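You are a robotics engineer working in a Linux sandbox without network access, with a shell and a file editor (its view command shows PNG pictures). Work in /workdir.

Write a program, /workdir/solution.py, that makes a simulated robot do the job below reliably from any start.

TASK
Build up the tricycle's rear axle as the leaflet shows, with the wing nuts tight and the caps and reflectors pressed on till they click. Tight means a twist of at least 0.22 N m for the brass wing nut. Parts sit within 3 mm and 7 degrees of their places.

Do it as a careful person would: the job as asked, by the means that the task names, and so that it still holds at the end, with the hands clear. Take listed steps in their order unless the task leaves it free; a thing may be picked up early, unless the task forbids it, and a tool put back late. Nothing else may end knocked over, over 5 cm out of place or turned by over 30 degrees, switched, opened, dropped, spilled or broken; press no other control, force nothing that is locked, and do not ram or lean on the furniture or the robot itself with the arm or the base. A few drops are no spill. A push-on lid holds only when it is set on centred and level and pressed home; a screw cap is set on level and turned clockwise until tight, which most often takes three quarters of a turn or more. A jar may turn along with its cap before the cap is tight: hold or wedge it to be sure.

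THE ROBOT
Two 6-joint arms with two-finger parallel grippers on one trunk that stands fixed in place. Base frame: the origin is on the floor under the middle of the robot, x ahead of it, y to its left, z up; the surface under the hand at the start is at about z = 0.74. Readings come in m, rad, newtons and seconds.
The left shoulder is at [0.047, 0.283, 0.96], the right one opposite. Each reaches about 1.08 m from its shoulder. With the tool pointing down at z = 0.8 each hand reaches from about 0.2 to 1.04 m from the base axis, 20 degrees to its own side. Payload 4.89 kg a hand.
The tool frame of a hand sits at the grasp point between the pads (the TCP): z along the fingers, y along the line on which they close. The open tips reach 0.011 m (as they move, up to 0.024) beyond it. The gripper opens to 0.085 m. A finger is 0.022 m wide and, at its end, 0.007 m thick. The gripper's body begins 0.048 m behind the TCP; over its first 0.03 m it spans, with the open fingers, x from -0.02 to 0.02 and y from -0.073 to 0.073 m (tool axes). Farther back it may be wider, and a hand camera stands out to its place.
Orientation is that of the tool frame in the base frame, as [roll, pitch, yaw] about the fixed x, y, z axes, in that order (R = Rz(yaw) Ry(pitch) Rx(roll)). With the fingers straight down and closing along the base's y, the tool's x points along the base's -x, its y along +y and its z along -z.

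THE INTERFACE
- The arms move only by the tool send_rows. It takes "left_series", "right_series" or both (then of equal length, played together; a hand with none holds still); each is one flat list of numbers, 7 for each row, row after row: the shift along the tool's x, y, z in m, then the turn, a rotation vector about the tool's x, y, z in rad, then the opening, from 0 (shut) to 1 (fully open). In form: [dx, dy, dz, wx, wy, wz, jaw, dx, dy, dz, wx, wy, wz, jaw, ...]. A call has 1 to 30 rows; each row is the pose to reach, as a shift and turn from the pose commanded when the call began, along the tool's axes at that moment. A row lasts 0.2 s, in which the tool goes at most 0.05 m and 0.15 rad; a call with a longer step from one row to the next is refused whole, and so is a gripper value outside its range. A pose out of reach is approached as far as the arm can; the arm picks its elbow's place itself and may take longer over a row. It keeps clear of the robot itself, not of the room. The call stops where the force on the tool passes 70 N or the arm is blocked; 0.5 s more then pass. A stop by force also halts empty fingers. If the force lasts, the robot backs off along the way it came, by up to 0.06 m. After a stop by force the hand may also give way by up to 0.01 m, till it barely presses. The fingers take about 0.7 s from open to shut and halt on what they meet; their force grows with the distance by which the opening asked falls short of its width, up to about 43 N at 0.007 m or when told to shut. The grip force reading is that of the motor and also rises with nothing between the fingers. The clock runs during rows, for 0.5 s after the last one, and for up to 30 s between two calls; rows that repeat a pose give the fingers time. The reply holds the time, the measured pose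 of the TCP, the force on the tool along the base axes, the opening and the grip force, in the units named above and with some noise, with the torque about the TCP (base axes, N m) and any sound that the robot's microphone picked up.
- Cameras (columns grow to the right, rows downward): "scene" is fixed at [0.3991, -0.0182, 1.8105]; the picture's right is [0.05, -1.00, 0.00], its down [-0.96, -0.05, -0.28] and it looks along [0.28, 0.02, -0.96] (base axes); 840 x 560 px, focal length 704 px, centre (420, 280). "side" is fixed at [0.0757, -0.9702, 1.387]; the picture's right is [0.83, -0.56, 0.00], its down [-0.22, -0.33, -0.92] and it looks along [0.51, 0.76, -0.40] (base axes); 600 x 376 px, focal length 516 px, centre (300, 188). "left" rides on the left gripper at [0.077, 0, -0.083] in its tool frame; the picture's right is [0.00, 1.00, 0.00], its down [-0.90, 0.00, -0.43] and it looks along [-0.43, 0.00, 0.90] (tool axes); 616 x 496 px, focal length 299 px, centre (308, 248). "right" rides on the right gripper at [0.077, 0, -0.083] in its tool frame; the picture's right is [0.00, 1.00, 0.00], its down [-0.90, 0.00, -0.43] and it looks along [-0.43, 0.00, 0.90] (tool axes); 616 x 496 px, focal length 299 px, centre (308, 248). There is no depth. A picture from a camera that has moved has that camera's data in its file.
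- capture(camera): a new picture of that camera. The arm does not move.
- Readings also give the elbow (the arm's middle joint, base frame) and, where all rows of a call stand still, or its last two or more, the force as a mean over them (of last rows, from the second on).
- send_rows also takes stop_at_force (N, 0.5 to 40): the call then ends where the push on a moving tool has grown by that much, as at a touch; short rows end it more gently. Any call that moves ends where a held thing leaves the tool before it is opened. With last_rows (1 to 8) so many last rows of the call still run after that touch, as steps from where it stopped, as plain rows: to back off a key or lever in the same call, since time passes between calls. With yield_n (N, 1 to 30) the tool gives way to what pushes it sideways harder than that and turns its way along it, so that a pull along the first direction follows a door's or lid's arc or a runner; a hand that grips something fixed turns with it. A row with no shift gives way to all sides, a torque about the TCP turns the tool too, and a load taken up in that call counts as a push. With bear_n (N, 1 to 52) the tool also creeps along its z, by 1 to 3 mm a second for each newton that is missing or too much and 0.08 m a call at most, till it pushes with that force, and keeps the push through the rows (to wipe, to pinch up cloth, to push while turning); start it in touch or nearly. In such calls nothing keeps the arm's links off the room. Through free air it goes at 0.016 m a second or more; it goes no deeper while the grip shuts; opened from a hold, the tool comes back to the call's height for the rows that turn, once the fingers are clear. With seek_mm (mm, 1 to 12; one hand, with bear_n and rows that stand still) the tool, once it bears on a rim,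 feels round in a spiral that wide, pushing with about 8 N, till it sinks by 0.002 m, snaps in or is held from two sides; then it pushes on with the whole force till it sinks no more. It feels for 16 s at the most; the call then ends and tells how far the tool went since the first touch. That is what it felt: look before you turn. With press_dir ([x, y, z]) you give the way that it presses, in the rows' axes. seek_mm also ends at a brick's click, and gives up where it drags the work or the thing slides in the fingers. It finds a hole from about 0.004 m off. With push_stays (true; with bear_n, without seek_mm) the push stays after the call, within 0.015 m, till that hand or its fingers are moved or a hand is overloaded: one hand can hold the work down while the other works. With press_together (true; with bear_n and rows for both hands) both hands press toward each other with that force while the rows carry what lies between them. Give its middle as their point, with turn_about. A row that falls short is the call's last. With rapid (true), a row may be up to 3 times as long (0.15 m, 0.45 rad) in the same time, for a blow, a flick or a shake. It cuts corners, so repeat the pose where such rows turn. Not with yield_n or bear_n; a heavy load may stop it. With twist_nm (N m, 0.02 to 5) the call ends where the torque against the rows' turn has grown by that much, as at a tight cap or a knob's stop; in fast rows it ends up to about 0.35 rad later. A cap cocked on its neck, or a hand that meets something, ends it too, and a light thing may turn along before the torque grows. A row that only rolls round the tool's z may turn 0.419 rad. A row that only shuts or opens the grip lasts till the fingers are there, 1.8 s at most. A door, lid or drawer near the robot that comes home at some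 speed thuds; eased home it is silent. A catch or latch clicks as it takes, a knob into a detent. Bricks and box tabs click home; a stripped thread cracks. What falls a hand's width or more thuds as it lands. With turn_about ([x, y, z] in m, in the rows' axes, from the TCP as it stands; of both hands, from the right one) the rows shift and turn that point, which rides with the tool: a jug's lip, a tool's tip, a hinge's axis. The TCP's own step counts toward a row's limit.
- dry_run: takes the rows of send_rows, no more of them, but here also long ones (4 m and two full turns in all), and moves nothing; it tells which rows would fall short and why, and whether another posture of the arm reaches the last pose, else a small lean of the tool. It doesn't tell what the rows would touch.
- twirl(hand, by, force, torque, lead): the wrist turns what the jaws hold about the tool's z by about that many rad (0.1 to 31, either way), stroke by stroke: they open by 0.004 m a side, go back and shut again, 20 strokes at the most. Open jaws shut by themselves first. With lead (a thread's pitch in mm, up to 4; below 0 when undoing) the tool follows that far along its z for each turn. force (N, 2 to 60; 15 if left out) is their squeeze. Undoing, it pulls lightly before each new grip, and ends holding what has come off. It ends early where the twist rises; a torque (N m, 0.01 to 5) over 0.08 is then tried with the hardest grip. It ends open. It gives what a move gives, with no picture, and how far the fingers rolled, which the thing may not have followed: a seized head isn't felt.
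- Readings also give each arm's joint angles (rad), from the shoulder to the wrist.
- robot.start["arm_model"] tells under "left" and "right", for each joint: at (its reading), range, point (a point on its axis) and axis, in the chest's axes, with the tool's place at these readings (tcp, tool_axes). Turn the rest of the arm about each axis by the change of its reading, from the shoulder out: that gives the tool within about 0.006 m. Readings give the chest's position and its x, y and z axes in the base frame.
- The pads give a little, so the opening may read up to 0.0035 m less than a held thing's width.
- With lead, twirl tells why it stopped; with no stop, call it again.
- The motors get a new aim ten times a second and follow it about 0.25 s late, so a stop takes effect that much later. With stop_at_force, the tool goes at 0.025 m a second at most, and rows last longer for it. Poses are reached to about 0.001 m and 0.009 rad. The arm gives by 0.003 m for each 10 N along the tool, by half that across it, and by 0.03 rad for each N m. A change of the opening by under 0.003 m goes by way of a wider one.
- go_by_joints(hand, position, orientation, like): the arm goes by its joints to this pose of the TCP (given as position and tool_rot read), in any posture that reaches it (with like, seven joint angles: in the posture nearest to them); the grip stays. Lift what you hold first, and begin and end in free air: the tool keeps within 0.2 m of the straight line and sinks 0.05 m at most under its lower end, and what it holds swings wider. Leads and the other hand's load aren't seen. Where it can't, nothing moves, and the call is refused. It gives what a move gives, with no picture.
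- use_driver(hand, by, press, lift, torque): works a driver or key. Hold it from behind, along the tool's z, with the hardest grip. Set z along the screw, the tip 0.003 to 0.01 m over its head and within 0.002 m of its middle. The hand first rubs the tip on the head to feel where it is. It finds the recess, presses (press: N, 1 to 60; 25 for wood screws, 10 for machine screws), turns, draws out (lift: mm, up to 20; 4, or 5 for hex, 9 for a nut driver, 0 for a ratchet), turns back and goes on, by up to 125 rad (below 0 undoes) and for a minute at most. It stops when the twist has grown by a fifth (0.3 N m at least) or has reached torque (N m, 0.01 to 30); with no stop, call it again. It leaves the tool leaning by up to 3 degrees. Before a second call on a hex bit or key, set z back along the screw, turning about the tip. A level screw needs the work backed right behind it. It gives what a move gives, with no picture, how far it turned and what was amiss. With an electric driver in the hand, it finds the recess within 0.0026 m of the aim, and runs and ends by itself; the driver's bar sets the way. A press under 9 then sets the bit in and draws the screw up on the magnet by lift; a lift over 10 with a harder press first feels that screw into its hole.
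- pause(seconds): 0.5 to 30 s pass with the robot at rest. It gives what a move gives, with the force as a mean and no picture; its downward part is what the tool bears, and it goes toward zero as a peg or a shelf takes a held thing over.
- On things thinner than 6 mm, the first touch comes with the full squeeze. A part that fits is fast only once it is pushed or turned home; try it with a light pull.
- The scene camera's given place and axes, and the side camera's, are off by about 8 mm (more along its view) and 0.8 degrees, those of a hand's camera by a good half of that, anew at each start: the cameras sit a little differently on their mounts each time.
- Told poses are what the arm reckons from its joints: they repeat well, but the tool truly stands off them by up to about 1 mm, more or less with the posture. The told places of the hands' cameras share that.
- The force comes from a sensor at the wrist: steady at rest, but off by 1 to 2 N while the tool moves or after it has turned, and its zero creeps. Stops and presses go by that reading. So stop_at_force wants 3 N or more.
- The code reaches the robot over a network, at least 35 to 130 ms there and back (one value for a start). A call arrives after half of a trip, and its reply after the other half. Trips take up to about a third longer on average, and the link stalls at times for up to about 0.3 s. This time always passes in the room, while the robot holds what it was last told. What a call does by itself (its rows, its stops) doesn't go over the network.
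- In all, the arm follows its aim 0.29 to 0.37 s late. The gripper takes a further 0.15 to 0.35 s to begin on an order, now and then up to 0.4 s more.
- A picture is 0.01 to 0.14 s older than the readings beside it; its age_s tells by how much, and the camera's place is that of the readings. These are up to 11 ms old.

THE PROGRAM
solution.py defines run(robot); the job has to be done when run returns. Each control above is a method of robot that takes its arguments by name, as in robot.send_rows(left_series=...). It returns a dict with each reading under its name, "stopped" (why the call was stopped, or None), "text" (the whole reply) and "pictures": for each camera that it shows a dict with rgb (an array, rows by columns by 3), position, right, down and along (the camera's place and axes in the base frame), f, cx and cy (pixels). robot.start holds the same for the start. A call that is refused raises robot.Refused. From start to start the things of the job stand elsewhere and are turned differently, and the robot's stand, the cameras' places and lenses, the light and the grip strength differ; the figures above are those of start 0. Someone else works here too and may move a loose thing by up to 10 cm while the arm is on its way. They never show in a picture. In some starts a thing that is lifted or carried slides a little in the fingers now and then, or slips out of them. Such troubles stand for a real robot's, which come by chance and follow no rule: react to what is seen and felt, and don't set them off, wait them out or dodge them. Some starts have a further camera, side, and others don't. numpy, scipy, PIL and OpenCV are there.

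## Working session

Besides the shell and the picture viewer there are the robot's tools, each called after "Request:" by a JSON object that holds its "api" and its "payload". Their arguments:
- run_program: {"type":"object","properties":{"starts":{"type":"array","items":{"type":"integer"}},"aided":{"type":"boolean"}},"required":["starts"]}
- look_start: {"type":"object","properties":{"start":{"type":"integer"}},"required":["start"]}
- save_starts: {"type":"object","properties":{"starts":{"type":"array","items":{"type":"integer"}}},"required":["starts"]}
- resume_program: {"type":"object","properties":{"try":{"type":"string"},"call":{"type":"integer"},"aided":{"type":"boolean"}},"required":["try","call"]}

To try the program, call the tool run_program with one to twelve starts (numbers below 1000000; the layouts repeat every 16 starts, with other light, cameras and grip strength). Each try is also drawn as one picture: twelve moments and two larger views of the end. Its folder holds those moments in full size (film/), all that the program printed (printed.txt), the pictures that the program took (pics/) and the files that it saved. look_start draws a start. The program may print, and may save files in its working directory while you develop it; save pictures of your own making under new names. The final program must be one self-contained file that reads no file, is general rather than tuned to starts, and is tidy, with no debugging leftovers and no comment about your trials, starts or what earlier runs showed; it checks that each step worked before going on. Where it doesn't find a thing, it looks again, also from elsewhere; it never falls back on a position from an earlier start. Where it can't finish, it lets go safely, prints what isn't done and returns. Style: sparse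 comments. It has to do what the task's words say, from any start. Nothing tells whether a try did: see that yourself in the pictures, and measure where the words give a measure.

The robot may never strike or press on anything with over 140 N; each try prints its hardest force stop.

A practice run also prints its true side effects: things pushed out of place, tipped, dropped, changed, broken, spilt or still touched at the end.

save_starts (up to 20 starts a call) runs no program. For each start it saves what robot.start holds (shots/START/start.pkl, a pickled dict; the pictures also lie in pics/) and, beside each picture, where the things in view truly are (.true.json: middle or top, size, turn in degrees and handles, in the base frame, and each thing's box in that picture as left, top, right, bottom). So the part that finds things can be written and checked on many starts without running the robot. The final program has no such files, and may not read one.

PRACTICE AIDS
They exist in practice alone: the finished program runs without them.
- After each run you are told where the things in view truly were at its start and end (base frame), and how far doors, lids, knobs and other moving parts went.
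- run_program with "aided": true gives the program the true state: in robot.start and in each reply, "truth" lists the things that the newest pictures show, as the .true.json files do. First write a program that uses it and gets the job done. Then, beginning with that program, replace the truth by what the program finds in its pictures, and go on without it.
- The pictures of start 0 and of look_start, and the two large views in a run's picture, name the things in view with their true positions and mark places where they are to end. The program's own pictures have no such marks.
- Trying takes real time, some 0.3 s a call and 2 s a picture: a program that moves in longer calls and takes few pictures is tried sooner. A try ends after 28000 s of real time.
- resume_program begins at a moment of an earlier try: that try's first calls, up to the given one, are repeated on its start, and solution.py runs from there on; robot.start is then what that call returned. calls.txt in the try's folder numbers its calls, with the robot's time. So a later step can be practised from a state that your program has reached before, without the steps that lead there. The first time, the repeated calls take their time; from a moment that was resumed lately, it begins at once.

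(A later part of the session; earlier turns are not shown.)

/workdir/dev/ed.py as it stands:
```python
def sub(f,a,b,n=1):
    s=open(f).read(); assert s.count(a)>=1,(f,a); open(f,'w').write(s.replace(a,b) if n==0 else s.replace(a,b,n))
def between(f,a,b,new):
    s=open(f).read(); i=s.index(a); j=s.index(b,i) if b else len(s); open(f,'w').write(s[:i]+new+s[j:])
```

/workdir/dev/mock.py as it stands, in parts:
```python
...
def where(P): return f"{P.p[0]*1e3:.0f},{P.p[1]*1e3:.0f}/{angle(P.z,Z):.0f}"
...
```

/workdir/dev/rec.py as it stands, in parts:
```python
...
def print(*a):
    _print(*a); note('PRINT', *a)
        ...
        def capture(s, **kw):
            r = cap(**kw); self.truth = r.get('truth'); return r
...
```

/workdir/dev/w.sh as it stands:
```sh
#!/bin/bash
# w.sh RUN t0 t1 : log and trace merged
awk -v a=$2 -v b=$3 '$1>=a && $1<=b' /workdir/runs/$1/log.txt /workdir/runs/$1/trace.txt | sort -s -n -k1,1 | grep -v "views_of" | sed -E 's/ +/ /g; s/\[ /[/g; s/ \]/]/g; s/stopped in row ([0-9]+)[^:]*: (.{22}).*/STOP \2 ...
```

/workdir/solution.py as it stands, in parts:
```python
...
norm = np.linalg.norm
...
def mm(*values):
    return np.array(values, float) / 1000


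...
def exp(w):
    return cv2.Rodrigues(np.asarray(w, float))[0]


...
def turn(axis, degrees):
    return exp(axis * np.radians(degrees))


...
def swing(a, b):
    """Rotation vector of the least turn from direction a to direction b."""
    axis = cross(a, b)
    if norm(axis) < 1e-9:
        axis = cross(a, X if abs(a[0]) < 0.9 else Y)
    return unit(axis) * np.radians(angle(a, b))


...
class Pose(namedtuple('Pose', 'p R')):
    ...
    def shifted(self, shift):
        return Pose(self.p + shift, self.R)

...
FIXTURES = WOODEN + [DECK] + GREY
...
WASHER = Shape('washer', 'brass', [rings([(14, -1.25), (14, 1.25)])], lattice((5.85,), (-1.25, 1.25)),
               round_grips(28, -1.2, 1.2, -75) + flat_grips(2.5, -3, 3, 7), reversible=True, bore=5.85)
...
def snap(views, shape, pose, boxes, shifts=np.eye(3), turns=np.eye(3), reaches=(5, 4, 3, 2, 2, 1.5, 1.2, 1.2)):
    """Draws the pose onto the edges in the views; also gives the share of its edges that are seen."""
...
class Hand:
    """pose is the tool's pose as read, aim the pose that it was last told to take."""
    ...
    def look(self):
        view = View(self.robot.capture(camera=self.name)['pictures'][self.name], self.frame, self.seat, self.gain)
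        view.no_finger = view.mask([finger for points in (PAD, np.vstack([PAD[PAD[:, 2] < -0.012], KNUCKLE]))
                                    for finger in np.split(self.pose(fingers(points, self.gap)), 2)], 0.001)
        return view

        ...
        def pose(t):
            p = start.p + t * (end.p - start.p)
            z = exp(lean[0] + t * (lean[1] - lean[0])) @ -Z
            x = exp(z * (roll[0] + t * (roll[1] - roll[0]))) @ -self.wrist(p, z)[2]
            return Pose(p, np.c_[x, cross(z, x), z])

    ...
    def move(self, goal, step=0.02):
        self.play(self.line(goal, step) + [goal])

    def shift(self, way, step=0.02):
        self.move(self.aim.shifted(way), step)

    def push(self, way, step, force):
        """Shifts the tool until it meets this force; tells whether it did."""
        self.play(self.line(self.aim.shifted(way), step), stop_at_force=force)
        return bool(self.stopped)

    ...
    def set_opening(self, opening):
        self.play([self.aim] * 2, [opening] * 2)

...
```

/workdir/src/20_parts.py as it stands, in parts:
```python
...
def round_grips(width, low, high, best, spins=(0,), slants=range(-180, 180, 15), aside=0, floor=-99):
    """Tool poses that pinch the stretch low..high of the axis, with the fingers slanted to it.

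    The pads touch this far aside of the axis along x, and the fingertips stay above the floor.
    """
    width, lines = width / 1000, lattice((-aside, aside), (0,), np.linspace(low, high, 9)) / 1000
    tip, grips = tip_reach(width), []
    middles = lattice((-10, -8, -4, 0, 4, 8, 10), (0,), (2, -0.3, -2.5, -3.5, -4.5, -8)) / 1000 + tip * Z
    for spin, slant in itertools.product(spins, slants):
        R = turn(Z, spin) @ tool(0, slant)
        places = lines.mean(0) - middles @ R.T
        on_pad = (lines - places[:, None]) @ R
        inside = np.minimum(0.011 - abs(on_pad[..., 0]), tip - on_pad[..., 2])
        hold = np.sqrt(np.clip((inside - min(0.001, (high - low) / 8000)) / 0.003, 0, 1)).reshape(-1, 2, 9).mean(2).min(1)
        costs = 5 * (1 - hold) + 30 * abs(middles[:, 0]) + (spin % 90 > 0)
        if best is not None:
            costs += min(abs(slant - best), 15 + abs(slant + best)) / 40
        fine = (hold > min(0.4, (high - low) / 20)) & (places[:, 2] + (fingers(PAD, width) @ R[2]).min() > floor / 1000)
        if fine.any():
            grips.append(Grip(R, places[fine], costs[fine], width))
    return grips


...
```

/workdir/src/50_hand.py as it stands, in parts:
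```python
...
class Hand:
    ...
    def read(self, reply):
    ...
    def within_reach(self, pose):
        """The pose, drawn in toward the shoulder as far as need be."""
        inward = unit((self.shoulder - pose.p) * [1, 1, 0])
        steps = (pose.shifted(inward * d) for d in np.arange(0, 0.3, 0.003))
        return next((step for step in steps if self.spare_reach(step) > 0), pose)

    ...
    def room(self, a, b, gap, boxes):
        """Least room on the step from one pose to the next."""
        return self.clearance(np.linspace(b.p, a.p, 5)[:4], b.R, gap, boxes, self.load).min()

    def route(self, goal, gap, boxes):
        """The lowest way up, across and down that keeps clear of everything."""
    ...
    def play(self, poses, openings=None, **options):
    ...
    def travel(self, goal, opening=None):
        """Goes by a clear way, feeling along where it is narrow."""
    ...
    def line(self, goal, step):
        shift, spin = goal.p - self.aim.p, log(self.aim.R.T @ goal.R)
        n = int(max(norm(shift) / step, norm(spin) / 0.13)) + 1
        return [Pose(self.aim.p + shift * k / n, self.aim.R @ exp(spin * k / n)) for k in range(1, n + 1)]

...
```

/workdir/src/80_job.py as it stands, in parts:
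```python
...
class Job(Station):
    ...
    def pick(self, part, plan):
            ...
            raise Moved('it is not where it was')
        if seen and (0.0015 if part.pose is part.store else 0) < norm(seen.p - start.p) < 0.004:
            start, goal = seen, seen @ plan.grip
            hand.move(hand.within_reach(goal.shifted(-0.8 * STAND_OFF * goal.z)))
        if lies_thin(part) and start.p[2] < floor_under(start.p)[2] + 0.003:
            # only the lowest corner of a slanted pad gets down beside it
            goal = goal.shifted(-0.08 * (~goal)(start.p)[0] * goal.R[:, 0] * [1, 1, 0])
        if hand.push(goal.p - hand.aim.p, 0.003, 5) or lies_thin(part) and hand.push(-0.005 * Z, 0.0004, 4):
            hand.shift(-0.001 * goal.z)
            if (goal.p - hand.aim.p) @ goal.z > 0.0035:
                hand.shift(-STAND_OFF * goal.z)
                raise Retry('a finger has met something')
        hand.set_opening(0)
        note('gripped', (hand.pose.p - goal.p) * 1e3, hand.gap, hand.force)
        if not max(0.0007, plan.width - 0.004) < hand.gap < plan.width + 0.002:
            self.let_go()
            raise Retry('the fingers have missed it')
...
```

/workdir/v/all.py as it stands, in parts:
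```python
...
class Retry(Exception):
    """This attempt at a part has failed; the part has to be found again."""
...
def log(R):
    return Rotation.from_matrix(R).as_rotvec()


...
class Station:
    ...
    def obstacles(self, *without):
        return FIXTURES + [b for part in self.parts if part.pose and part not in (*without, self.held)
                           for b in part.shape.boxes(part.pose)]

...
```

View /workdir/v/a.png

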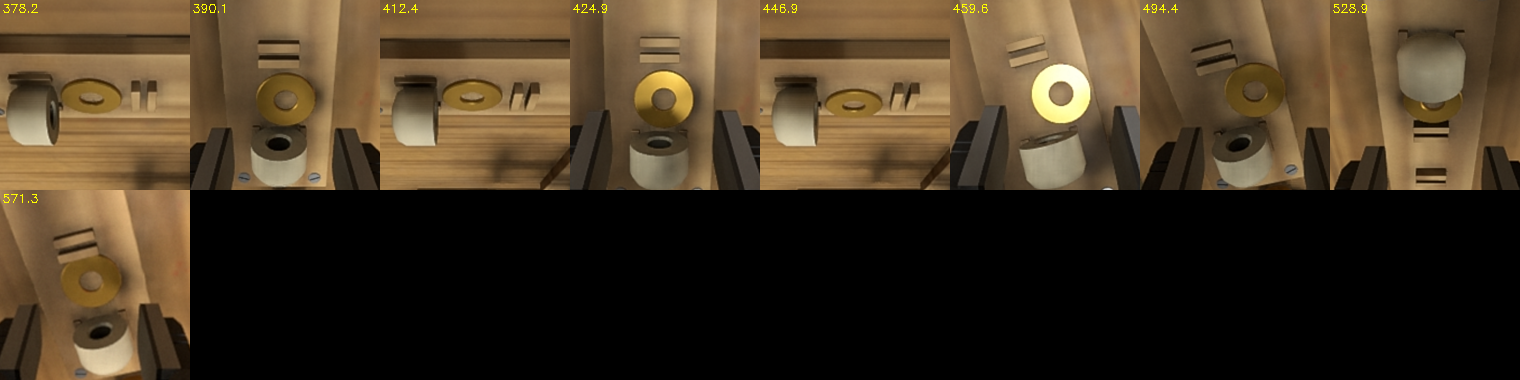

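```bash
cd /workdir && cat dev/gs.py; cat > dev/fw.py <<'EOF'
import glob,re
for d in sorted(glob.glob('/workdir/runs/0[12-3]*')):
    try: L=open(d+'/log.txt').read().split('\n'); T=open(d+'/trace.txt').read().split('\n')
    except: continue
    flat=False
    for i,l in enumerate(L):
        m=re.search(r'inspect \w+ washer \[.*\] \[(.*)\] (\S+)',l)
        if m: flat=abs(abs(float(m[2])-90)-90)<10; where=m[1]
        if ' plan ' in l: plan=l
        if ' gripped ' in l:
            if flat and 'washer' in plan:
                t=float(l.split()[0]); k=[j for j,x in enumerate(T) if x and float(x.split()[0])==t][0]
                z=[re.search(r'\[([^]]*)\]',T[j])[1].split()[2] for j in (k-2,k-1,k)]
                print(d[-12:],t,' '.join(where.split()),re.sub(' +',' ',re.search(r'w\d+ off.*tilt \d+',plan)[0]),z,re.search(r'gap \S+',T[k])[0])
            flat=False
EOF
python dev/fw.py
```

```text
import glob,re,sys,collections
# outcomes of non-nominal grips: gs.py name [runs]
C=collections.defaultdict(list)
for d in sorted(glob.glob('/workdir/runs/0*')):
    if int(d[14:17])<int(sys.argv[2]): continue
    try: L=open(d+'/log.txt').read().split('\n')
    except: continue
    I=[i for i,l in enumerate(L) if l[7:11]=='plan']+[len(L)]
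    for a,b in zip(I,I[1:]):
        m=re.search(r'plan (.*?) ([\d.]+) (\w+) w(\d+) off \[(.*?)\] tilt (\d+)>(\d+) turn (\d+) to \[(.*)\]',L[a])
        if not m or sys.argv[1] not in m[1] or float(m[2])<float(sys.argv[3]): continue
        T='\n'.join(L[a:b]); p=re.search('PRINT.*?: (.*)',T)
        if 'DROP' in T or (p and 'where it was' in p[1]): continue
        off=[abs(round(float(x))) for x in m[5].split()]
        C[f"w{m[4]} off{off[0]},{off[2]} tilt{m[6]}>{m[7]}"].append('ok' if not p else {'slip':'S','miss':'M'}.get(next(iter(re.findall('slip|miss',p[1])),''),p[1][-12:].replace(' ','_')))
for k in sorted(C): print(k,' '.join(C[k]))
/018_start97 400.9 -149.1 -64.9 9.8 w28 off [-10. 0. 23.3] tilt 60 ['29.3', '29.4', '29.7'] gap 26.5
021_start129 586.0 -156.5 -151.4 9.8 w28 off [ 0. 0. 23.3] tilt 0 ['32.4', '31.1', '32.'] gap 28.1
021_start130 355.7 -155.5 -66.6 9.9 w28 off [ 0. 0. 23.3] tilt 0 ['31.6', '32.4', '34.9'] gap 0.0
021_start130 391.6 -159.3 -65.5 9.9 w28 off [-10. 0. 23.3] tilt 15 ['33.6', '34.6', '34.7'] gap 26.8
021_start131 277.1 -156.8 109.9 9.2 w28 off [ 0. 0. 23.3] tilt 0 ['31.4', '32.5', '32.7'] gap 27.6
021_start141 357.6 -36.6 219.9 0.3 w28 off [ 0. 0. 23.3] tilt 0 ['24.7', '22.8', '24.1'] gap 27.3
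021_start141 722.6 -97.5 -165.9 0.6 w28 off [-10. 0. 23.3] tilt 15 ['26.4', '24.', '25.1'] gap 26.7
021_start142 938.0 -159.4 -155.1 9.7 w28 off [ 0. 0. 23.3] tilt 0 ['31.5', '32.7', '33.'] gap 27.2
029_start193 332.9 66.1 119.5 1.1 w28 off [-0. 0. 19.1] tilt 15 ['75.2', '41.4', '41.3'] gap 27.1
029_start194 315.7 -97.9 -209.5 0.5 w28 off [ 0. 0. 23.3] tilt 0 ['25.', '26.1', '26.2'] gap 0.0
029_start194 355.9 -97.9 -209.5 0.7 w28 off [-10. 0. 23.3] tilt 15 ['24.3', '25.2', '25.4'] gap 28.1
029_start194 396.8 -93.8 -207.5 0.6 w28 off [-10. 0. 23.3] tilt 15 ['24.2', '25.3', '25.6'] gap 27.2
029_start194 440.8 -94.8 -206. 0.6 w28 off [-10. 0. 23.3] tilt 15 ['26.3', '24.', '25.3'] gap 26.9
029_start197 297.2 -72. 158.4 0.8 w28 off [ 0. 0. 23.3] tilt 0 ['25.', '23.', '24.'] gap 27.2
029_start197 779.2 39.2 -171. 1.2 w28 off [-10. 0. 23.3] tilt 45 ['24.8', '23.3', '24.1'] gap 27.7
029_start197 896.1 -99. -81. 0.9 w28 off [10. 0. 23.3] tilt 15 ['26.4', '24.1', '25.2'] gap 27.7
029_start197 940.3 -98.5 -79.9 0.6 w28 off [10. 0. 23.3] tilt 15 ['24.3', '25.4', '27.2'] gap 0.0
029_start197 975.0 -97.6 -78.8 0.5 w28 off [-10. 0. 23.3] tilt 30 ['24.7', '25.7', '27.7'] gap 0.0
029_start197 1007.2 -95.8 -76.9 1. w28 off [10. 0. 23.3] tilt 30 ['26.4', '24.5', '27.3'] gap 0.0
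029_start197 1049.1 -94.4 -76.5 0.8 w28 off [10. 0. 23.3] tilt 15 ['27.2', '25.', '26.'] gap 27.7
029_start197 1093.6 -93.7 -83. 0.8 w28 off [10. 0. 23.3] tilt 15 ['25.2', '26.2', '28.2'] gap 0.0
029_start197 1137.4 -92.8 -78.4 1. w28 off [-10. 0. 23.3] tilt 45 ['23.3', '23.3', '26.1'] gap 0.0
029_start197 1176.0 -90.1 -77.3 0.5 w28 off [-10. 0. 23.3] tilt 30 ['26.7', '25.5', '26.4'] gap 28.0
029_start206 532.4 45.6 -185.3 1.3 w28 off [-4. 0. 23.3] tilt 0 ['24.7', '22.7', '24.'] gap 27.3
029_start206 576.4 18.1 -170.8 0.8 w28 off [-10. 0. 23.3] tilt 30 ['25.1', '26.', '26.'] gap 27.3
029_start206 627.4 12.2 -236.7 0.9 w28 off [ 0. 0. 23.3] tilt 0 ['24.4', '22.6', '23.8'] gap 27.5
032_start217 399.7 -153.8 -153.6 9.8 w28 off [ 0. 0. 23.3] tilt 0 ['30.8', '31.9', '34.2'] gap 0.0
032_start217 434.7 -154.9 -153.7 9.8 w28 off [-10. 0. 23.3] tilt 15 ['32.8', '33.8', '36.2'] gap 0.0
032_start217 469.6 -146.6 -153. 9.8 w28 off [-10. 0. 23.3] tilt 30 ['33.2', '34.2', '36.3'] gap 0.0
032_start217 504.3 -144.1 -151.4 9.7 w28 off [ 4. 0. 23.3] tilt 0 ['30.6', '31.8', '34.2'] gap 0.0
032_start217 538.9 -157.7 -149.5 9.7 w28 off [10. 0. 23.3] tilt 15 ['32.8', '33.8', '35.9'] gap 0.0
032_start217 580.2 -155.4 -149.2 9.8 w28 off [ 0. 0. 21.1] tilt 0 ['32.', '33.', '35.4'] gap 0.0
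032_start217 651.0 -155.6 -149.7 9.9 w28 off [10. 0. 23.3] tilt 30 ['33.2', '34.2', '34.3'] gap 27.3
```

```bash
cd /workdir && grep frame runs/032_start217/log.txt; awk '$0~/ 39[01]\./' runs/032_start217/calls.txt | cut -c1-120; ls dev; cat dev/resume*.py 2>/dev/null | head -40
```

```text
  19.1 frame left [799.4 139.2 739.5  -0.8] [  1.1   0.9  -3.5 -10.    0.6   5.1]
  37.5 frame right [798.8 139.6 740.9   1.3] [-1.  -2.9  7.7  6.   0.2 -3.5]
161 390.1 s send_rows
162 390.2 s capture
163 391.4 s send_rows
b2.py
b3.py
ba.py
base.py
build.sh
c1.py
cfg.py
cs.py
dry.py
dry2.py
dry3.py
e1.py
e10.py
e2.py
e3.py
e4.py
e5.py
e6.py
e7.py
e8.py
e9.py
ed.py
f1.py
fault.py
fw.py
g1.py
g2.py
gs.py
he6.npy
he8.npy
ih.py
k1.py
k10.py
k2.py
k3.py
k4.py
k5.py
k6.py
k7.py
k8.py
k9.py
l1.py
lg.py
lib.py
m1.py
m2.py
mc.py
mfull.py
mock.py
mont.py
n1.py
n2.py
n3.py
ns.py
nuts.py
only.py
ov.py
ov2.py
p1.py
p2.py
p3.py
p4.py
p5.py
p6.py
peek.py
pp.py
rec.py
s1.py
s2.py
sh.py
sk.py
t1.py
tr.py
undef.py
w.sh
x1.py
zoom.py
```

```bash
cd /workdir && cat > dev/x2.py <<'EOF'
def note(*a): pass
np.set_printoptions(precision=1, suppress=True)
def run(robot):
    O = np.array([0.8, 0.14, 0.74])
    h = Hand(robot, robot.start, 'right', -1, mm(798.8, 139.6, 740.9, 1.3), lambda: FIXTURES)
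    def washer():
        T = robot.capture(camera='right')['truth']
        return min((np.array(t['centre']) - O for t in T if 'washer' in t['name']), key=lambda c: norm(c - home))
    home = mm(-157, -153, 9.3)
    R0 = h.pose.R
    R0 = exp(swing(R0[:, 2], -Z)) @ R0
    for tilt, back, steps in [(0, 1, [0]), (0, 1, [25]), (0, 1, [25, 0]), (0, 1, [23]), (0, 0.3, [25]), (0, 1, [20.5]), (0, 1, [30, 0]), (0, 1, [0]),
                              (15, 1, [0]), (15, 1, [25]), (15, 1, [25, 0]), (15, 1, [23]), (30, 1, [0]), (30, 1, [25]), (30, 1, [25, 0]), (30, 1, [23]),
                              (0, 1, [25]), (0, 1, [25, 0]), (0, 1, [0])]:
        c = washer(); c[2] = 0.0093
        R = R0 @ turn(Y, tilt * np.sign((R0 @ turn(Y, 10))[1, 2]))
        low = np.sign(-R[2, 0]) * (tilt > 0)
        goal = Pose(c - R @ mm(10.8 * low, 0, 23.3), R)
        h.set_opening(0.037)
        h.move(goal.shifted(0.015 * Z))
        h.push(-0.02 * Z, 0.002, 4) if False else h.push(-0.014 * Z, 0.003, 5) or h.push(-0.006 * Z, 0.0004, 4)
        z0 = h.pose.p[2]
        h.shift(back / 1000 * Z)
        gaps = []
        for s in steps:
            h.set_opening(s / 1000); gaps.append((round(h.gap * 1e3, 1), round(float(h.reply['right_grasp_force']))))
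        z1, f = h.pose.p[2], h.force[2]
        if h.gap > 0.02:
            h.shift(0.01 * Z); h.shift(0.02 * Z); h.shift(-0.02 * Z)
            up = washer()
            h.shift((home - c) * [1, 1, 0]); h.push(-0.012 * Z, 0.001, 4)
        else: up = c
        print(tilt, back, steps, 'c', c * 1e3, 'z', round(z0 * 1e3, 1), round(z1 * 1e3, 1), 'F', round(f, 1), gaps, 'lifted', round((up - c)[2] * 1e3))
        h.set_opening(0.037); h.shift(0.03 * Z)
EOF
cat src/[1-5]*.py dev/x2.py > solution.py
```

```text
(no output)
```

Request:
{"api": "resume_program", "payload": {"try": "032_start217", "call": 161, "aided": true}}

```text
start 217: the program crashed; ended at 404 s after 10 calls; force stops 0; side effects: none; picture: runs/036_start217/film.png
truly, at the start (base frame, m): axle spacer middle [0.643, 0.18, 0.757], turned 0.0 degrees; axle washer middle [0.643, 0.23, 0.763], turned 0.0 degrees; axle washer middle [0.643, 0.27, 0.763], turned 0.0 degrees; repainted wheel middle [0.85, 0.49, 0.82], turned 0.0 degrees; linch pin middle [0.7, -0.135, 0.772], turned -90.0 degrees; axle spacer middle [0.643, 0.1, 0.757], turned 0.0 degrees; axle washer middle [0.643, 0.05, 0.763], turned 0.0 degrees; axle washer middle [0.643, 0.01, 0.763], turned 0.0 degrees; repainted wheel middle [0.85, -0.21, 0.82], turned 0.0 degrees; linch pin middle [0.7, -0.235, 0.772], turned -90.0 degrees; rubber tread middle [0.66, 0.465, 0.764], turned -90.0 degrees; axle cap middle [0.643, 0.32, 0.762], turned 0.0 degrees; tail reflector middle [0.642, -0.13, 0.761], turned -90.0 degrees; brass wing nut middle [0.649, -0.091, 0.75], turned -3.0 degrees; axle cap middle [0.643, -0.04, 0.762], turned 0.0 degrees; tail reflector middle [0.642, -0.24, 0.761], turned -90.0 degrees
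truly, at the end (base frame, m): 
0 1 [0] c [-154.  -154.     9.3] z 30.7 34.2 F 5.7 [(0.0, 19)] lifted 0
Traceback (most recent call last):
  File "solution.py", line 1030, in run
    c = washer(); c[2] = 0.0093
  File "solution.py", line 1023, in washer
    return min((np.array(t['centre']) - O for t in T if 'washer' in t['name']), key=lambda c: norm(c - home))
ValueError: min() iterable argument is empty
```

```bash
cd /workdir && python - <<'EOF'
exec(open('dev/ed.py').read())
between('dev/x2.py','    def washer','    home =','''    h.seat = mm(-1., -2.9, 7.7, 6., 0.2, -3.5)
    last = [mm(-154, -154, 9.3)]
    def washer():
        v = h.look(); h.gain = v.gain = 1.0
        best = max((snap([v], WASHER, Pose(last[0] + d * X, np.eye(3)), FIXTURES, (X, Y), ()) for d in (0, -0.006, 0.006)), key=lambda s: s[1])
        last[0] = best[0].p.copy(); return last[0].copy()
''')
sub('dev/x2.py','''            up = washer()
''','''            up = c + Z * h.gap; last[0] = home.copy()
''')
sub('dev/x2.py','h.shift(0.03 * Z)','h.shift(0.035 * Z); h.move(Pose(mm(-157, -153, 67), R0))')
EOF
cat src/[1-5]*.py dev/x2.py > solution.py
```

```text
(no output)
```

Request:
{"api": "resume_program", "payload": {"try": "032_start217", "call": 161, "aided": true}}

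```text
start 217: the program ran to its end; ended at 786 s after 255 calls; force stops 0; side effects: none; picture: runs/037_start217/film.png
truly, at the start (base frame, m): axle spacer middle [0.643, 0.18, 0.757], turned 0.0 degrees; axle washer middle [0.643, 0.23, 0.763], turned 0.0 degrees; axle washer middle [0.643, 0.27, 0.763], turned 0.0 degrees; repainted wheel middle [0.85, 0.49, 0.82], turned 0.0 degrees; linch pin middle [0.7, -0.135, 0.772], turned -90.0 degrees; axle spacer middle [0.643, 0.1, 0.757], turned 0.0 degrees; axle washer middle [0.643, 0.05, 0.763], turned 0.0 degrees; axle washer middle [0.643, 0.01, 0.763], turned 0.0 degrees; repainted wheel middle [0.85, -0.21, 0.82], turned 0.0 degrees; linch pin middle [0.7, -0.235, 0.772], turned -90.0 degrees; rubber tread middle [0.66, 0.465, 0.764], turned -90.0 degrees; axle cap middle [0.643, 0.32, 0.762], turned 0.0 degrees; tail reflector middle [0.642, -0.13, 0.761], turned -90.0 degrees; brass wing nut middle [0.649, -0.091, 0.75], turned -3.0 degrees; axle cap middle [0.643, -0.04, 0.762], turned 0.0 degrees; tail reflector middle [0.642, -0.24, 0.761], turned -90.0 degrees
truly, at the end (base frame, m): axle spacer middle [0.797, 0.237, 0.84], turned 0.0 degrees; axle washer middle [0.797, 0.25, 0.84], turned 0.0 degrees; axle washer middle [0.797, 0.291, 0.84], turned 0.0 degrees; repainted wheel middle [0.797, 0.27, 0.839], turned 0.0 degrees; linch pin middle [0.7, -0.135, 0.772], turned -90.0 degrees; axle spacer middle [0.797, 0.043, 0.84], turned 0.0 degrees; axle washer middle [0.797, 0.03, 0.84], turned 0.0 degrees; axle washer middle [0.656, -0.012, 0.75], turned 74.0 degrees; repainted wheel middle [0.797, 0.01, 0.84], turned 0.0 degrees; linch pin middle [0.7, -0.235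, 0.772], turned -90.0 degrees; rubber tread middle [0.66, 0.465, 0.764], turned -90.0 degrees; axle cap middle [0.643, 0.32, 0.762], turned 0.0 degrees; tail reflector middle [0.642, -0.13, 0.761], turned -90.0 degrees; brass wing nut middle [0.649, -0.091, 0.75], turned -3.0 degrees; axle cap middle [0.643, -0.04, 0.762], turned 0.0 degrees; tail reflector middle [0.642, -0.24, 0.761], turned -90.0 degrees
0 1 [0] c [-153.6 -154.2    9.3] z 30.7 34.2 F 5.4 [(0.0, 19)] lifted 0
0 1 [25] c [-153.4 -154.1    9.3] z 30.9 34.0 F 2.9 [(25.2, 1)] lifted 25
0 1 [25, 0] c [-154.5 -154.     9.3] z 30.7 34.5 F 6.1 [(25.5, 2), (0.0, 19)] lifted 0
0 1 [23] c [-149.8 -153.4    9.3] z 30.6 34.2 F 4.0 [(23.9, 2)] lifted 23
0 0.3 [25] c [-151.7 -153.3    9.3] z 30.7 31.8 F 2.3 [(27.6, 8)] lifted 28
0 1 [20.5] c [-158.1 -152.8    9.3] z 30.8 34.5 F 4.4 [(20.3, 1)] lifted 20
0 1 [30, 0] c [-155.6 -152.5    9.3] z 30.8 34.2 F 4.3 [(29.9, 0), (0.0, 19)] lifted 0
0 1 [0] c [-148.8 -151.9    9.3] z 30.8 34.2 F 6.0 [(0.0, 18)] lifted 0
15 1 [0] c [-142.4 -151.4    9.3] z 34.1 36.0 F 2.3 [(0.0, 19)] lifted 0
15 1 [25] c [-149.8 -152.1    9.3] z 35.2 36.3 F 0.6 [(24.7, 0)] lifted 25
15 1 [25, 0] c [-161.3 -150.7    9.3] z 32.9 34.7 F 0.4 [(26.8, 5), (26.8, 26)] lifted 0
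15 1 [23] c [-155.9 -150.     9.3] z 32.8 34.1 F 1.1 [(27.3, 13)] lifted 27
30 1 [0] c [-157.9 -152.6    9.3] z 33.0 34.1 F -0.2 [(27.3, 29)] lifted 27
30 1 [25] c [-157.9 -153.8    9.3] z 33.0 34.2 F 0.3 [(27.3, 5)] lifted 27
30 1 [25, 0] c [-157.3 -153.3    9.3] z 33.1 34.4 F -0.5 [(27.3, 5), (27.3, 26)] lifted 27
30 1 [23] c [-157.7 -151.8    9.3] z 33.3 34.4 F -0.3 [(27.3, 14)] lifted 27
0 1 [25] c [-157.7 -153.7    9.3] z 30.7 34.0 F 4.7 [(24.4, 3)] lifted 25
0 1 [25, 0] c [-157.  -153.3    9.3] z 30.9 34.2 F 6.9 [(27.3, 8), (0.0, 19)] lifted 0
0 1 [0] c [-150.6 -152.7    9.3] z 30.7 34.4 F 5.8 [(0.0, 20)] lifted 0
```

```bash
cd /workdir && python - <<'EOF'
exec(open('dev/ed.py').read())
between('dev/x2.py','    for tilt, back','        c = washer','''    for tilt, back, steps, off in [(30, 1, [0], 10.8), (0, 0.3, [0], 0), (0, 0.3, [0], 0), (30, 1, [0], 9.8), (0, 0, [0], 0), (0, 0.5, [0], 0), (30, 1, [0], 11.8), (30, 0.5, [0], 9.3), (30, 0.5, [0], 12.3), (30, 1, [0], 9.3), (30, 1, [0], 12.3),
            (45, 1, [0], 10.8), (45, 0.5, [0], 10), (45, 0.5, [0], 11.8), (15, 0.5, [0], 10.8), (15, 0.5, [0], 9.3), (15, 1, [0], 9.3), (15, 0.5, [0], 12.3), (0, 0.3, [0], 0), (0, 0.3, [24], 0)]:
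''')
sub('dev/x2.py','10.8 * low','off * low')
sub('dev/x2.py','print(tilt, back, steps,','print(tilt, back, steps, off,')
EOF
cat src/[1-5]*.py dev/x2.py > solution.py
```

```text
(no output)
```

Request:
{"api": "resume_program", "payload": {"try": "032_start217", "call": 161, "aided": true}}

```text
start 217: the program ran to its end; ended at 844 s after 285 calls; force stops 0; side effects: none; picture: runs/038_start217/film.png
truly, at the start (base frame, m): axle spacer middle [0.643, 0.18, 0.757], turned 0.0 degrees; axle washer middle [0.643, 0.23, 0.763], turned 0.0 degrees; axle washer middle [0.643, 0.27, 0.763], turned 0.0 degrees; repainted wheel middle [0.85, 0.49, 0.82], turned 0.0 degrees; linch pin middle [0.7, -0.135, 0.772], turned -90.0 degrees; axle spacer middle [0.643, 0.1, 0.757], turned 0.0 degrees; axle washer middle [0.643, 0.05, 0.763], turned 0.0 degrees; axle washer middle [0.643, 0.01, 0.763], turned 0.0 degrees; repainted wheel middle [0.85, -0.21, 0.82], turned 0.0 degrees; linch pin middle [0.7, -0.235, 0.772], turned -90.0 degrees; rubber tread middle [0.66, 0.465, 0.764], turned -90.0 degrees; axle cap middle [0.643, 0.32, 0.762], turned 0.0 degrees; tail reflector middle [0.642, -0.13, 0.761], turned -90.0 degrees; brass wing nut middle [0.649, -0.091, 0.75], turned -3.0 degrees; axle cap middle [0.643, -0.04, 0.762], turned 0.0 degrees; tail reflector middle [0.642, -0.24, 0.761], turned -90.0 degrees
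truly, at the end (base frame, m): 
30 1 [0] 10.8 c [-153.6 -154.2    9.3] z 33.1 34.5 F 0.9 [(27.3, 29)] lifted 27
0 0.3 [0] 0 c [-157.3 -153.3    9.3] z 30.6 32.0 F 2.8 [(27.6, 29)] lifted 0
0 0.3 [0] 0 c [-152.1 -152.2    9.3] z 33.1 34.3 F 2.7 [(0.0, 19)] lifted 0
30 1 [0] 9.8 c [-146.4 -152.     9.3] z 33.1 34.1 F -0.3 [(26.8, 29)] lifted 27
0 0 [0] 0 c [-157.2 -152.5    9.3] z 30.8 34.2 F 2.0 [(0.0, 23)] lifted 0
0 0.5 [0] 0 c [-150.2 -152.1    9.3] z 33.0 34.3 F 3.2 [(0.0, 20)] lifted 0
30 1 [0] 11.8 c [-143.5 -151.8    9.3] z 33.0 34.3 F -0.4 [(26.8, 29)] lifted 27
30 0.5 [0] 9.3 c [-157.4 -153.1    9.3] z 33.3 34.1 F 1.6 [(26.8, 28)] lifted 27
30 0.5 [0] 12.3 c [-158.  -153.2    9.3] z 33.1 34.0 F 2.9 [(26.8, 29)] lifted 27
30 1 [0] 9.3 c [-158.  -152.9    9.3] z 33.2 34.5 F 0.8 [(26.8, 29)] lifted 27
30 1 [0] 12.3 c [-157.9 -152.6    9.3] z 33.3 34.4 F 0.3 [(26.8, 29)] lifted 27
45 1 [0] 10.8 c [-157.2 -153.2    9.3] z 31.9 32.9 F -0.6 [(26.8, 29)] lifted 27
45 0.5 [0] 10 c [-157.9 -153.2    9.3] z 31.9 32.4 F 2.6 [(26.8, 29)] lifted 27
45 0.5 [0] 11.8 c [-157.3 -152.5    9.3] z 31.8 32.5 F 0.4 [(26.8, 28)] lifted 27
15 0.5 [0] 10.8 c [-157.7 -152.6    9.3] z 33.0 34.0 F 2.6 [(26.8, 29)] lifted 27
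15 0.5 [0] 9.3 c [-157.9 -152.5    9.3] z 32.9 33.9 F 2.8 [(26.8, 29)] lifted 27
15 1 [0] 9.3 c [-157.7 -152.7    9.3] z 32.8 34.0 F 1.1 [(26.8, 28)] lifted 27
15 0.5 [0] 12.3 c [-157.8 -152.5    9.3] z 32.6 34.0 F 2.6 [(26.8, 29)] lifted 27
0 0.3 [0] 0 c [-158.  -153.5    9.3] z 30.6 31.7 F 2.4 [(27.3, 28)] lifted 27
0 0.3 [24] 0 c [-157.5 -154.1    9.3] z 30.7 31.8 F 3.1 [(26.8, 11)] lifted 27
```

```bash
cd /workdir && python - <<'EOF'
exec(open('dev/ed.py').read())
sub('src/20_parts.py','''        if best is not None:
''','''        if high - low < 3 and abs(R[2, 2]) > 0.9:
            costs += 2  # level fingertips tend to ride up onto a thin disc
        if best is not None:
''')
sub('src/80_job.py','hand.shift(-0.001 * goal.z)','hand.shift(-0.0008 * goal.z)')
EOF
dev/w.sh 032_start216 0 2000 | grep -n "tread" ; dev/w.sh 032_start216 0 2000 | grep -B16 -A40 "PRINT tread" | grep -v inspect
```

```text
257: 507.6 plan tread 3.5 left w56 off [0. 0. 16.9] tilt 0>0 turn 0 to [-3. 0. 121.]
260: 517.6 sight tread [0.2 -0.1 0.] 0.75
266: 532.1 sight tread [-0. -0.4 -0.8] 0.74
299: 578.7 PRINT tread: it does not slide home
309: 613.9 inspect tread [-138.9 325.5 24.] [-139.4 325.9 23.6] 0 0.9203 0.7334
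310: 613.9 plan tread 4.5 left w56 off [0. 0. 16.9] tilt 0>0 turn 0 to [-3. 0. 121.]
311: 622.1 sight tread [0.3 -0.6 0.] 0.74
318: 637.3 sight tread [0. 0. -0.2] 0.74
325: 646.4 sight tread [-0.3 -0.3 0.] 0.76
 564.0 left slide<fit [-6.6 -2.2 147.] F[0.3 1.3 -0.8] gap 55.9 
 565.2 slid [-3.1 -0.6 8.2] [0.3 -0.2 0.1] True
 565.2 left push<slide [-6.6 -2.1 146.3] F[0.3 -0.2 0.1] gap 55.9 STOP F 
 566.9 left push<line_up [-5.1 -2.1 146.7] F[-1. -0.6 0.8] gap 55.9 STOP F 
 568.1 left move<line_up [-6.9 -2.1 146.3] F[-0.6 0.8 0.3] gap 55.9 
 569.0 left slide<fit [-5.8 -2. 148.1] F[0.7 -0. -2.1] gap 55.9 
 570.1 slid [-2.5 -0.5 8.2] [0. 0.5 1.7] True
 570.1 left push<slide [-5.9 -2. 146.3] F[0. 0.5 1.7] gap 55.9 STOP F 
 571.7 left push<line_up [-5.4 -2.1 146.1] F[-0.7 -0.1 0.2] gap 55.9 STOP F 
 572.8 left move<line_up [-5.4 -2. 146.1] F[0.7 -0. 0.1] gap 55.9 
 573.8 left slide<fit [-5.5 -1.3 148.2] F[-1.1 -0.4 -1.5] gap 55.9 
 575.1 slid [-2. -0. 8.4] [0.1 -0.6 1.9] True
 575.1 left push<slide [-5.5 -1.5 146.5] F[0.1 -0.6 1.9] gap 55.9 STOP F 
 576.4 left push<line_up [-4.8 -1.9 146.3] F[-3.2 -0.4 0.2] gap 55.9 
 577.4 left slide<fit [-4.6 -2.1 146.5] F[-4.2 2.4 -1.2] gap 55.9 
 578.7 slid [-1.5 -0.7 8.2] [-1.3 0.4 1.7] True
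 578.7 PRINT tread: it does not slide home
 578.7 left push<slide [-4.9 -2.2 146.3] F[-1.3 0.4 1.7] gap 55.9 STOP F 
 579.9 left set_opening<put_back [-4.7 -2.2 146.3] F[-2.5 -0.5 0.9] gap 55.9 
 581.8 left push<put_back [-3.4 -1.9 165.8] F[-0.3 0.8 -0.7] gap 55.9 
 588.7 left travel<lower [-138.8 324.7 70.7] F[-0.1 -0.1 -0.3] gap 55.9 
 590.8 left push<lower [-138.8 325. 46.7] F[-0.2 1. -0.5] gap 55.9 
 592.8 lowered [1.1 0.5 2.5] True
 592.8 left push<lower [-138.9 324.8 43.7] F[-1. -0.4 0.9] gap 55.9 STOP F 
 594.3 left set_opening<let_go [-138.9 324.8 43.7] F[-1. -0.6 0.1] gap 65.3 
 596.0 left move<let_go [-138.8 324.7 78.3] F[-0.2 -0.3 -0.3] gap 65.3 
 613.9 plan tread 4.5 left w56 off [0. 0. 16.9] tilt 0>0 turn 0 to [-3. 0. 121.]
 622.1 sight tread [0.3 -0.6 0.] 0.74
 622.1 left travel<pick [-138.2 325.7 75.2] F[0.1 -0.3 0.6] gap 65.3 
 623.3 left move<pick [-138.3 325.6 68.] F[0.2 1.1 0.4] gap 65.3 
 626.0 left push<pick [-138.1 324.7 40.1] F[-0.6 -0.8 0.1] gap 65.3 
 628.2 gripped [0.7 -0.4 -0.1] 0.0559 [-0.5 -1.2 0.4]
 628.2 left set_opening<pick [-138.3 324.9 40.4] F[-0.5 -1.2 0.4] gap 55.9 
 630.3 left push<pick [-138.3 324.8 70.5] F[0.5 0.4 -1.1] gap 55.9 
 637.3 sight tread [0. 0. -0.2] 0.74
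 637.3 left travel<offer [-3.7 -0.6 165.6] F[-0. -0.2 -0.8] gap 55.9 
 638.5 left move<offer [-3.8 -0.8 156.6] F[-0.3 0.6 -1.1] gap 55.9 
 641.5 left push<offer [-3.3 -0.9 146.] F[-0. -0.8 -0.8] gap 55.9 
 643.1 slid [-0.3 -0.6 -0.1] [0.8 1. 0.6] True
 643.1 left push<slide [-3.3 -1. 137.7] F[0.8 1. 0.6] gap 55.9 STOP F 
 644.7 left set_opening<let_go [-3.3 -1. 137.7] F[0.5 1.3 0.] gap 65.3 
 646.4 sight tread [-0.3 -0.3 0.] 0.76
 646.4 plan left N 3.8 right w17 off [0. 0. 27.] tilt 0>0 turn 6 to [-3. 58. 124.]
 646.4 left move<let_go [-3.2 -1. 172.6] F[0.2 0.4 -0.6] gap 65.3 
 653.3 left travel<park [-260. 490. 279.9] F[4.6 13.8 2.4] gap 65.3 
 656.9 sight left N [-0.3 -0.2 0.] 0.68
 656.9 right travel<pick [-27.6 -253. 61.5] F[0.4 1.1 1.2] gap 26.4 
 658.1 right move<pick [-28.8 -253.5 54.6] F[0.5 0.7 0.7] gap 26.4 
 660.9 right push<pick [-28.5 -253.1 26.5] F[0.6 0.5 0.2] gap 26.4 
 662.4 gripped [0.9 0.1 -0.4] 0.0173 [0.7 0.6 0.]
 662.4 right set_opening<pick [-28.5 -253.2 26.5] F[0.7 0.6 0.] gap 17.3 
 665.2 right push<pick [-29.3 -252.3 56.9] F[-0.2 0.3 0.] gap 17.3 
 672.0 sight left N [-0. 0.1 0.] 0.71
 672.0 right travel<offer [-3.5 58.4 172.1] F[-0.1 -0.1 0.] gap 17.3 
 673.2 right move<offer [-3.5 58.3 162.5] F[0.4 -0.7 0.4] gap 17.3 
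 675.3 on stud [-3.3 58.2 131.2]
```

```bash
cd /workdir && dev/w.sh 032_start216 517 566; for d in runs/02[24]_* runs/032_* runs/029_*; do awk '/plan tread/{f=1} /plan left wing/{f=0} f&&/rim|sought|PRINT/' $d/log.txt 2>/dev/null | sed "s|^|$d|"; done
```

```text
 517.6 sight tread [0.2 -0.1 0.] 0.75
 517.6 left travel<pick [-141.2 324. 75.9] F[-5.8 -16.4 -3.1] gap 65.5 
 520.9 left push<pick [-140.7 324.4 40.8] F[0.1 0.6 0.] gap 65.3 
 523.0 gripped [-0.7 -0.7 0.3] 0.0559 [-0.9 -0.2 -0.1]
 523.0 left set_opening<pick [-140.7 324.3 41.2] F[-0.9 -0.2 -0.1] gap 55.9 
 525.1 left push<pick [-140.7 324.5 70.8] F[1.1 -0.1 -1.4] gap 55.9 
 532.1 sight tread [-0. -0.4 -0.8] 0.74
 532.1 left travel<offer [-4.4 -1.2 165.4] F[0.9 1.1 -0.4] gap 55.9 
 533.3 left move<offer [-4.1 -1.3 156.6] F[1. -0.1 -0.8] gap 55.9 
 535.7 rim [-1.3 -0.5 13.5]
 535.7 left push<offer [-4.4 -1.3 151.7] F[-1. 0.6 0.2] gap 55.9 STOP F 
 553.0 left press<offer [-6.5 -2.3 146.2] F[0.2 13.4 6.3] gap 55.9 
 554.0 sought [-3.1 -0.8 8.1]
 554.0 left press<offer [-6.5 -2.3 146.2] F[-0.7 15.2 3.9] gap 55.9 
 555.1 slid [-3. -0.7 8.1] [-0.2 0.1 0.8] True
 555.1 left push<slide [-6.5 -2.2 146.2] F[-0.2 0.1 0.8] gap 55.9 STOP F 
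 556.9 left push<line_up [-4.8 -2.3 146.3] F[-0.3 0.2 0.] gap 55.9 STOP F 
 558.0 left move<line_up [-6.7 -2.1 146.4] F[0.6 1.1 -0.3] gap 55.9 
 558.9 left slide<fit [-6.5 -2.2 146.6] F[-1.3 2.6 -1.1] gap 55.9 
 560.1 slid [-3. -0.6 8.3] [-0.2 1.2 0.1] True
 560.1 left push<slide [-6.4 -2.1 146.4] F[-0.2 1.2 0.1] gap 55.9 STOP F 
 562.0 left push<line_up [-5.1 -2.3 146.1] F[-1.9 0.5 -0.1] gap 55.9 STOP F 
 563.1 left move<line_up [-5.6 -2.1 146.2] F[0.8 3. -0.3] gap 55.9 
 564.0 left slide<fit [-6.6 -2.2 147.] F[0.3 1.3 -0.8] gap 55.9 
 565.2 slid [-3.1 -0.6 8.2] [0.3 -0.2 0.1] True
 565.2 left push<slide [-6.6 -2.1 146.3] F[0.3 -0.2 0.1] gap 55.9 STOP F 
runs/022_start159 585.7 PRINT tread: the part has slipped in the left hand
runs/022_start1641072.0 PRINT tread: the part has slipped in the left hand
runs/022_start1641239.3 PRINT Stopped: the tread is nowhere to be seen.
runs/022_start1641243.2 PRINT Not done: tread, left wing nut, right wing nut, right reflector, left reflector.
runs/032_start216 535.7 rim [-1.3 -0.5 13.5]
runs/032_start216 554.0 sought [-3.1 -0.8  8.1]
runs/032_start216 578.7 PRINT tread: it does not slide home
runs/029_start192  89.9 PRINT tread: the part has slipped in the left hand
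runs/029_start195 185.4 PRINT tread: the part has slipped in the left hand
runs/029_start195 223.3 PRINT tread: the part has slipped in the left hand
runs/029_start196 107.5 PRINT tread: the part has slipped in the left hand
runs/029_start203  87.8 PRINT tread: the part has slipped in the left hand
runs/029_start203 129.0 PRINT tread: the part has slipped in the left hand
```

```bash
cd /workdir && grep PRINT runs/032_start220/log.txt; dev/w.sh 032_start220 0 2000 | grep -B8 -A8 "PRINT .*\(short\|where\)" | cut -c1-130
```

```text
 663.9 PRINT right wing nut: the right arm has fallen short
 947.5 PRINT right reflector: it is not where it was
1014.6 PRINT The rear axle is built up.
 655.1 right push<lower [-166.1 8.9 34.6] F[-0.4 -0.2 -0.2] gap 41.2 
 657.6 lowered [-0.6 -0. 1.1] True
 657.6 right push<lower [-166.1 8.9 29.2] F[0.2 0.4 0.8] gap 41.2 STOP F 
 659.2 right set_opening<let_go [-166.1 8.9 29.3] F[-0.3 0.5 0.] gap 50.5 
 660.3 sight right N [0.5 0.2 0.] 0.69
 660.3 plan right N 3.1 right w17 off [0. 0. 27.] tilt 0>0 turn 1 to [-3. -58. 124.]
 660.3 right move<let_go [-171.3 11.9 31.3] F[0.2 0.1 -0.3] gap 49.9 
 662.9 right travel<pick [-171.3 11.9 31.4] F[-0.2 0.2 0.5] gap 41.2 
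 663.9 PRINT right N: the right arm has fallen short
 663.9 right travel<pick [-171.3 11.9 31.4] F[-0. 0.4 0.6] gap 41.2 
 665.2 right travel<park [-171.4 12. 38.4] F[-0. 0.3 -0.1] gap 41.2 
 669.7 right travel<park [-261.5 -488.9 220.5] F[-0.2 1.1 -2.5] gap 41.2 
 671.0 right travel<park [-259.8 -490. 279.6] F[-0.4 1. -3.1] gap 41.2 
 681.8 inspect right N [-155.5 3.3 19.2] [-163.8 -2.7 19.3] 90 0.00201 0.09408
 697.4 left travel<park [-260.5 489.7 279.7] F[2.2 -5. 5.5] gap 85.3 
 699.9 spot 0.44 [-140. -300. 12.]
 714.2 inspect right N [-140. -300. 12.] [-134.5 -303.2 21.4] 120.6 0.9189 0.6169
--
 938.1 right tighten<mount [-3.5 -57.5 154.7] F[0.3 1.1 -2.7] gap 22.9 
 939.1 right tighten<mount [-3.4 -57.5 154.7] F[1.1 1.2 -3.5] gap 24.5 
 940.8 stroke 11 [-1. 20. 53.] -5 []
 940.8 right set_opening<tighten [-3.5 -57.5 154.7] F[0.7 1.4 -3.] gap 51.5 
 942.5 sight right N [0. 0.1 0.] 0.77
 942.5 plan right reflector 1.2 right w25 off [-3.5 0. 19.2] tilt 15>15 turn 0 to [-65. -48. 102.]
 942.5 right move<tighten [-3.4 -57.5 189.7] F[0.7 1.8 -3.4] gap 51.5 
 947.5 sight right reflector [-2.8 2.2 0.] 0.19
 947.5 PRINT right reflector: it is not where it was
 947.5 right travel<pick [-175.8 -380. 72.8] F[0.3 1.6 -3.6] gap 33.5 
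 956.1 inspect right reflector [-158. -380. 21.] [-130.6 -375.1 14.] 0 0.9339 0.8231
 956.1 plan right reflector 7.8 right w25 off [-7.6 0. 21.] tilt 45>45 turn 90 to [-65. -48. 102.]
 965.0 sight right reflector [-0.4 -0.2 0.] 0.78
 965.0 right travel<pick [-96.3 -375.4 58.] F[0.8 1.9 -1.9] gap 34.1 
 966.3 right move<pick [-102. -375.4 53.2] F[0.7 1.9 -2.3] gap 34.1 
 969.0 right push<pick [-121.6 -375.4 33.5] F[0.5 -0.5 -0.3] gap 34.1 
 970.8 gripped [0. -0. -0.] 0.0248 [0.1 -0.3 0.3]
```

```bash
cd /workdir && python - <<'EOF'
exec(open('dev/ed.py').read())
f='src/50_hand.py'
between(f,'    def travel(','    def line(','''    def travel(self, goal, opening=None):
        """Goes by a clear way, feeling along where it is narrow; the fingers wait till they have room to move."""
        opening = self.opening if opening is None else opening
        gap, boxes = opening if self.load is None else self.gap, np.array(self.obstacles())
        poses = self.route(self.within_reach(goal), gap, boxes)
        if not poses:
            raise Retry(f'the {self.name} hand has no clear way')
        cramped = self.room(self.aim, self.aim, gap, boxes) < min(0, self.room(self.aim, self.aim, self.gap, boxes))
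        steps = zip([self.aim] + poses, poses)
        for narrow, stretch in itertools.groupby(steps, lambda step: self.room(*step, gap, boxes) < 0.004):
            stretch = [pose for _, pose in stretch]
            openings = None if narrow and cramped else [opening] * len(stretch)
            self.play(stretch, openings, **({'stop_at_force': 15} if narrow else {}))
            if narrow and self.stopped:
                self.aim = self.pose
                raise Retry(f'the {self.name} hand has met something')
            if norm(self.pose.p - stretch[-1].p) > 0.015:
                break
        if 0.003 < norm(self.pose.p - poses[-1].p) < 0.015:
            self.move(poses[-1])
        if norm(self.pose.p - poses[-1].p) > 0.008:
            raise Retry(f'the {self.name} arm has fallen short')
        if self.opening != opening:
            self.set_opening(opening)

''')
EOF
cat dev/mfull.py; nproc; (for k in 3 4 6 8; do python dev/mfull.py $k > v/mf$k.txt 2>&1 & done; wait; for k in 9 10 12 0; do python dev/mfull.py $k > v/mf$k.txt 2>&1 & done; wait); tail -n 12 v/mf{3,4,6,8,9,10,12,0}.txt | cut -c1-200
```

```text
import sys
A=sys.argv[1:]
exec(open('/workdir/dev/mock.py').read().split("if __name__")[0])
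for k in map(int,A):
    J=job(k); print(k,re.sub(r'\([^)]*\) ','>',attempt(J.run)),flush=True)
2
==> v/mf3.txt <==
3 r4>l7>~2 r6 l3 l0 r1 r0 l0 l1 r1 ~2 r4 l4 l1 r1 l4 r3>l7 r3>l6 r1 l2 [82s]

==> v/mf4.txt <==
4 r7>r4 l3 l0 r0 r0 l0 l1 r1 ~2 r4 l4 l1 r1 l4 l5 r9>r4 r1 r2 [82s]

==> v/mf6.txt <==
6 r13>r3 l3 l0 r0 r0 l0 l1 r1 ~2 r3 l4 l1 r1 l4 r4 r10 r3 r1 r1 [92s]

==> v/mf8.txt <==
8 r5>r3 l3 l0 r0 r0 l0 l1 r1 ~2 r3 l4 l1 r1 l4 r4 r9>r3 r1 r1 [81s]

==> v/mf9.txt <==
9 r5>r4 l3 l0 r0 r0 l0 l1 r1 ~2 r3 l4 l1 r1 l4 l4 r7>r3 r1 r1 [78s]

==> v/mf10.txt <==
10 r3 l3 l0 r0 r0 l0 l1 r1 ~2 r3 l4 l1 r1 l4 r1>r4 r10>r3 r1 r1 [76s]

==> v/mf12.txt <==
12 r3 l3 l0 r0 r0 l0 l1 r1 ~2 r3 l4 l1 r1 l4 r4 r10 r3 r1 r1 [88s]

==> v/mf0.txt <==
0 r3 l3 l0 r0 r0 l0 l1 r1 ~2 r3 l4 l1 r1 l4 r2>~1 r4 r4 r1 r1 [72s]
```

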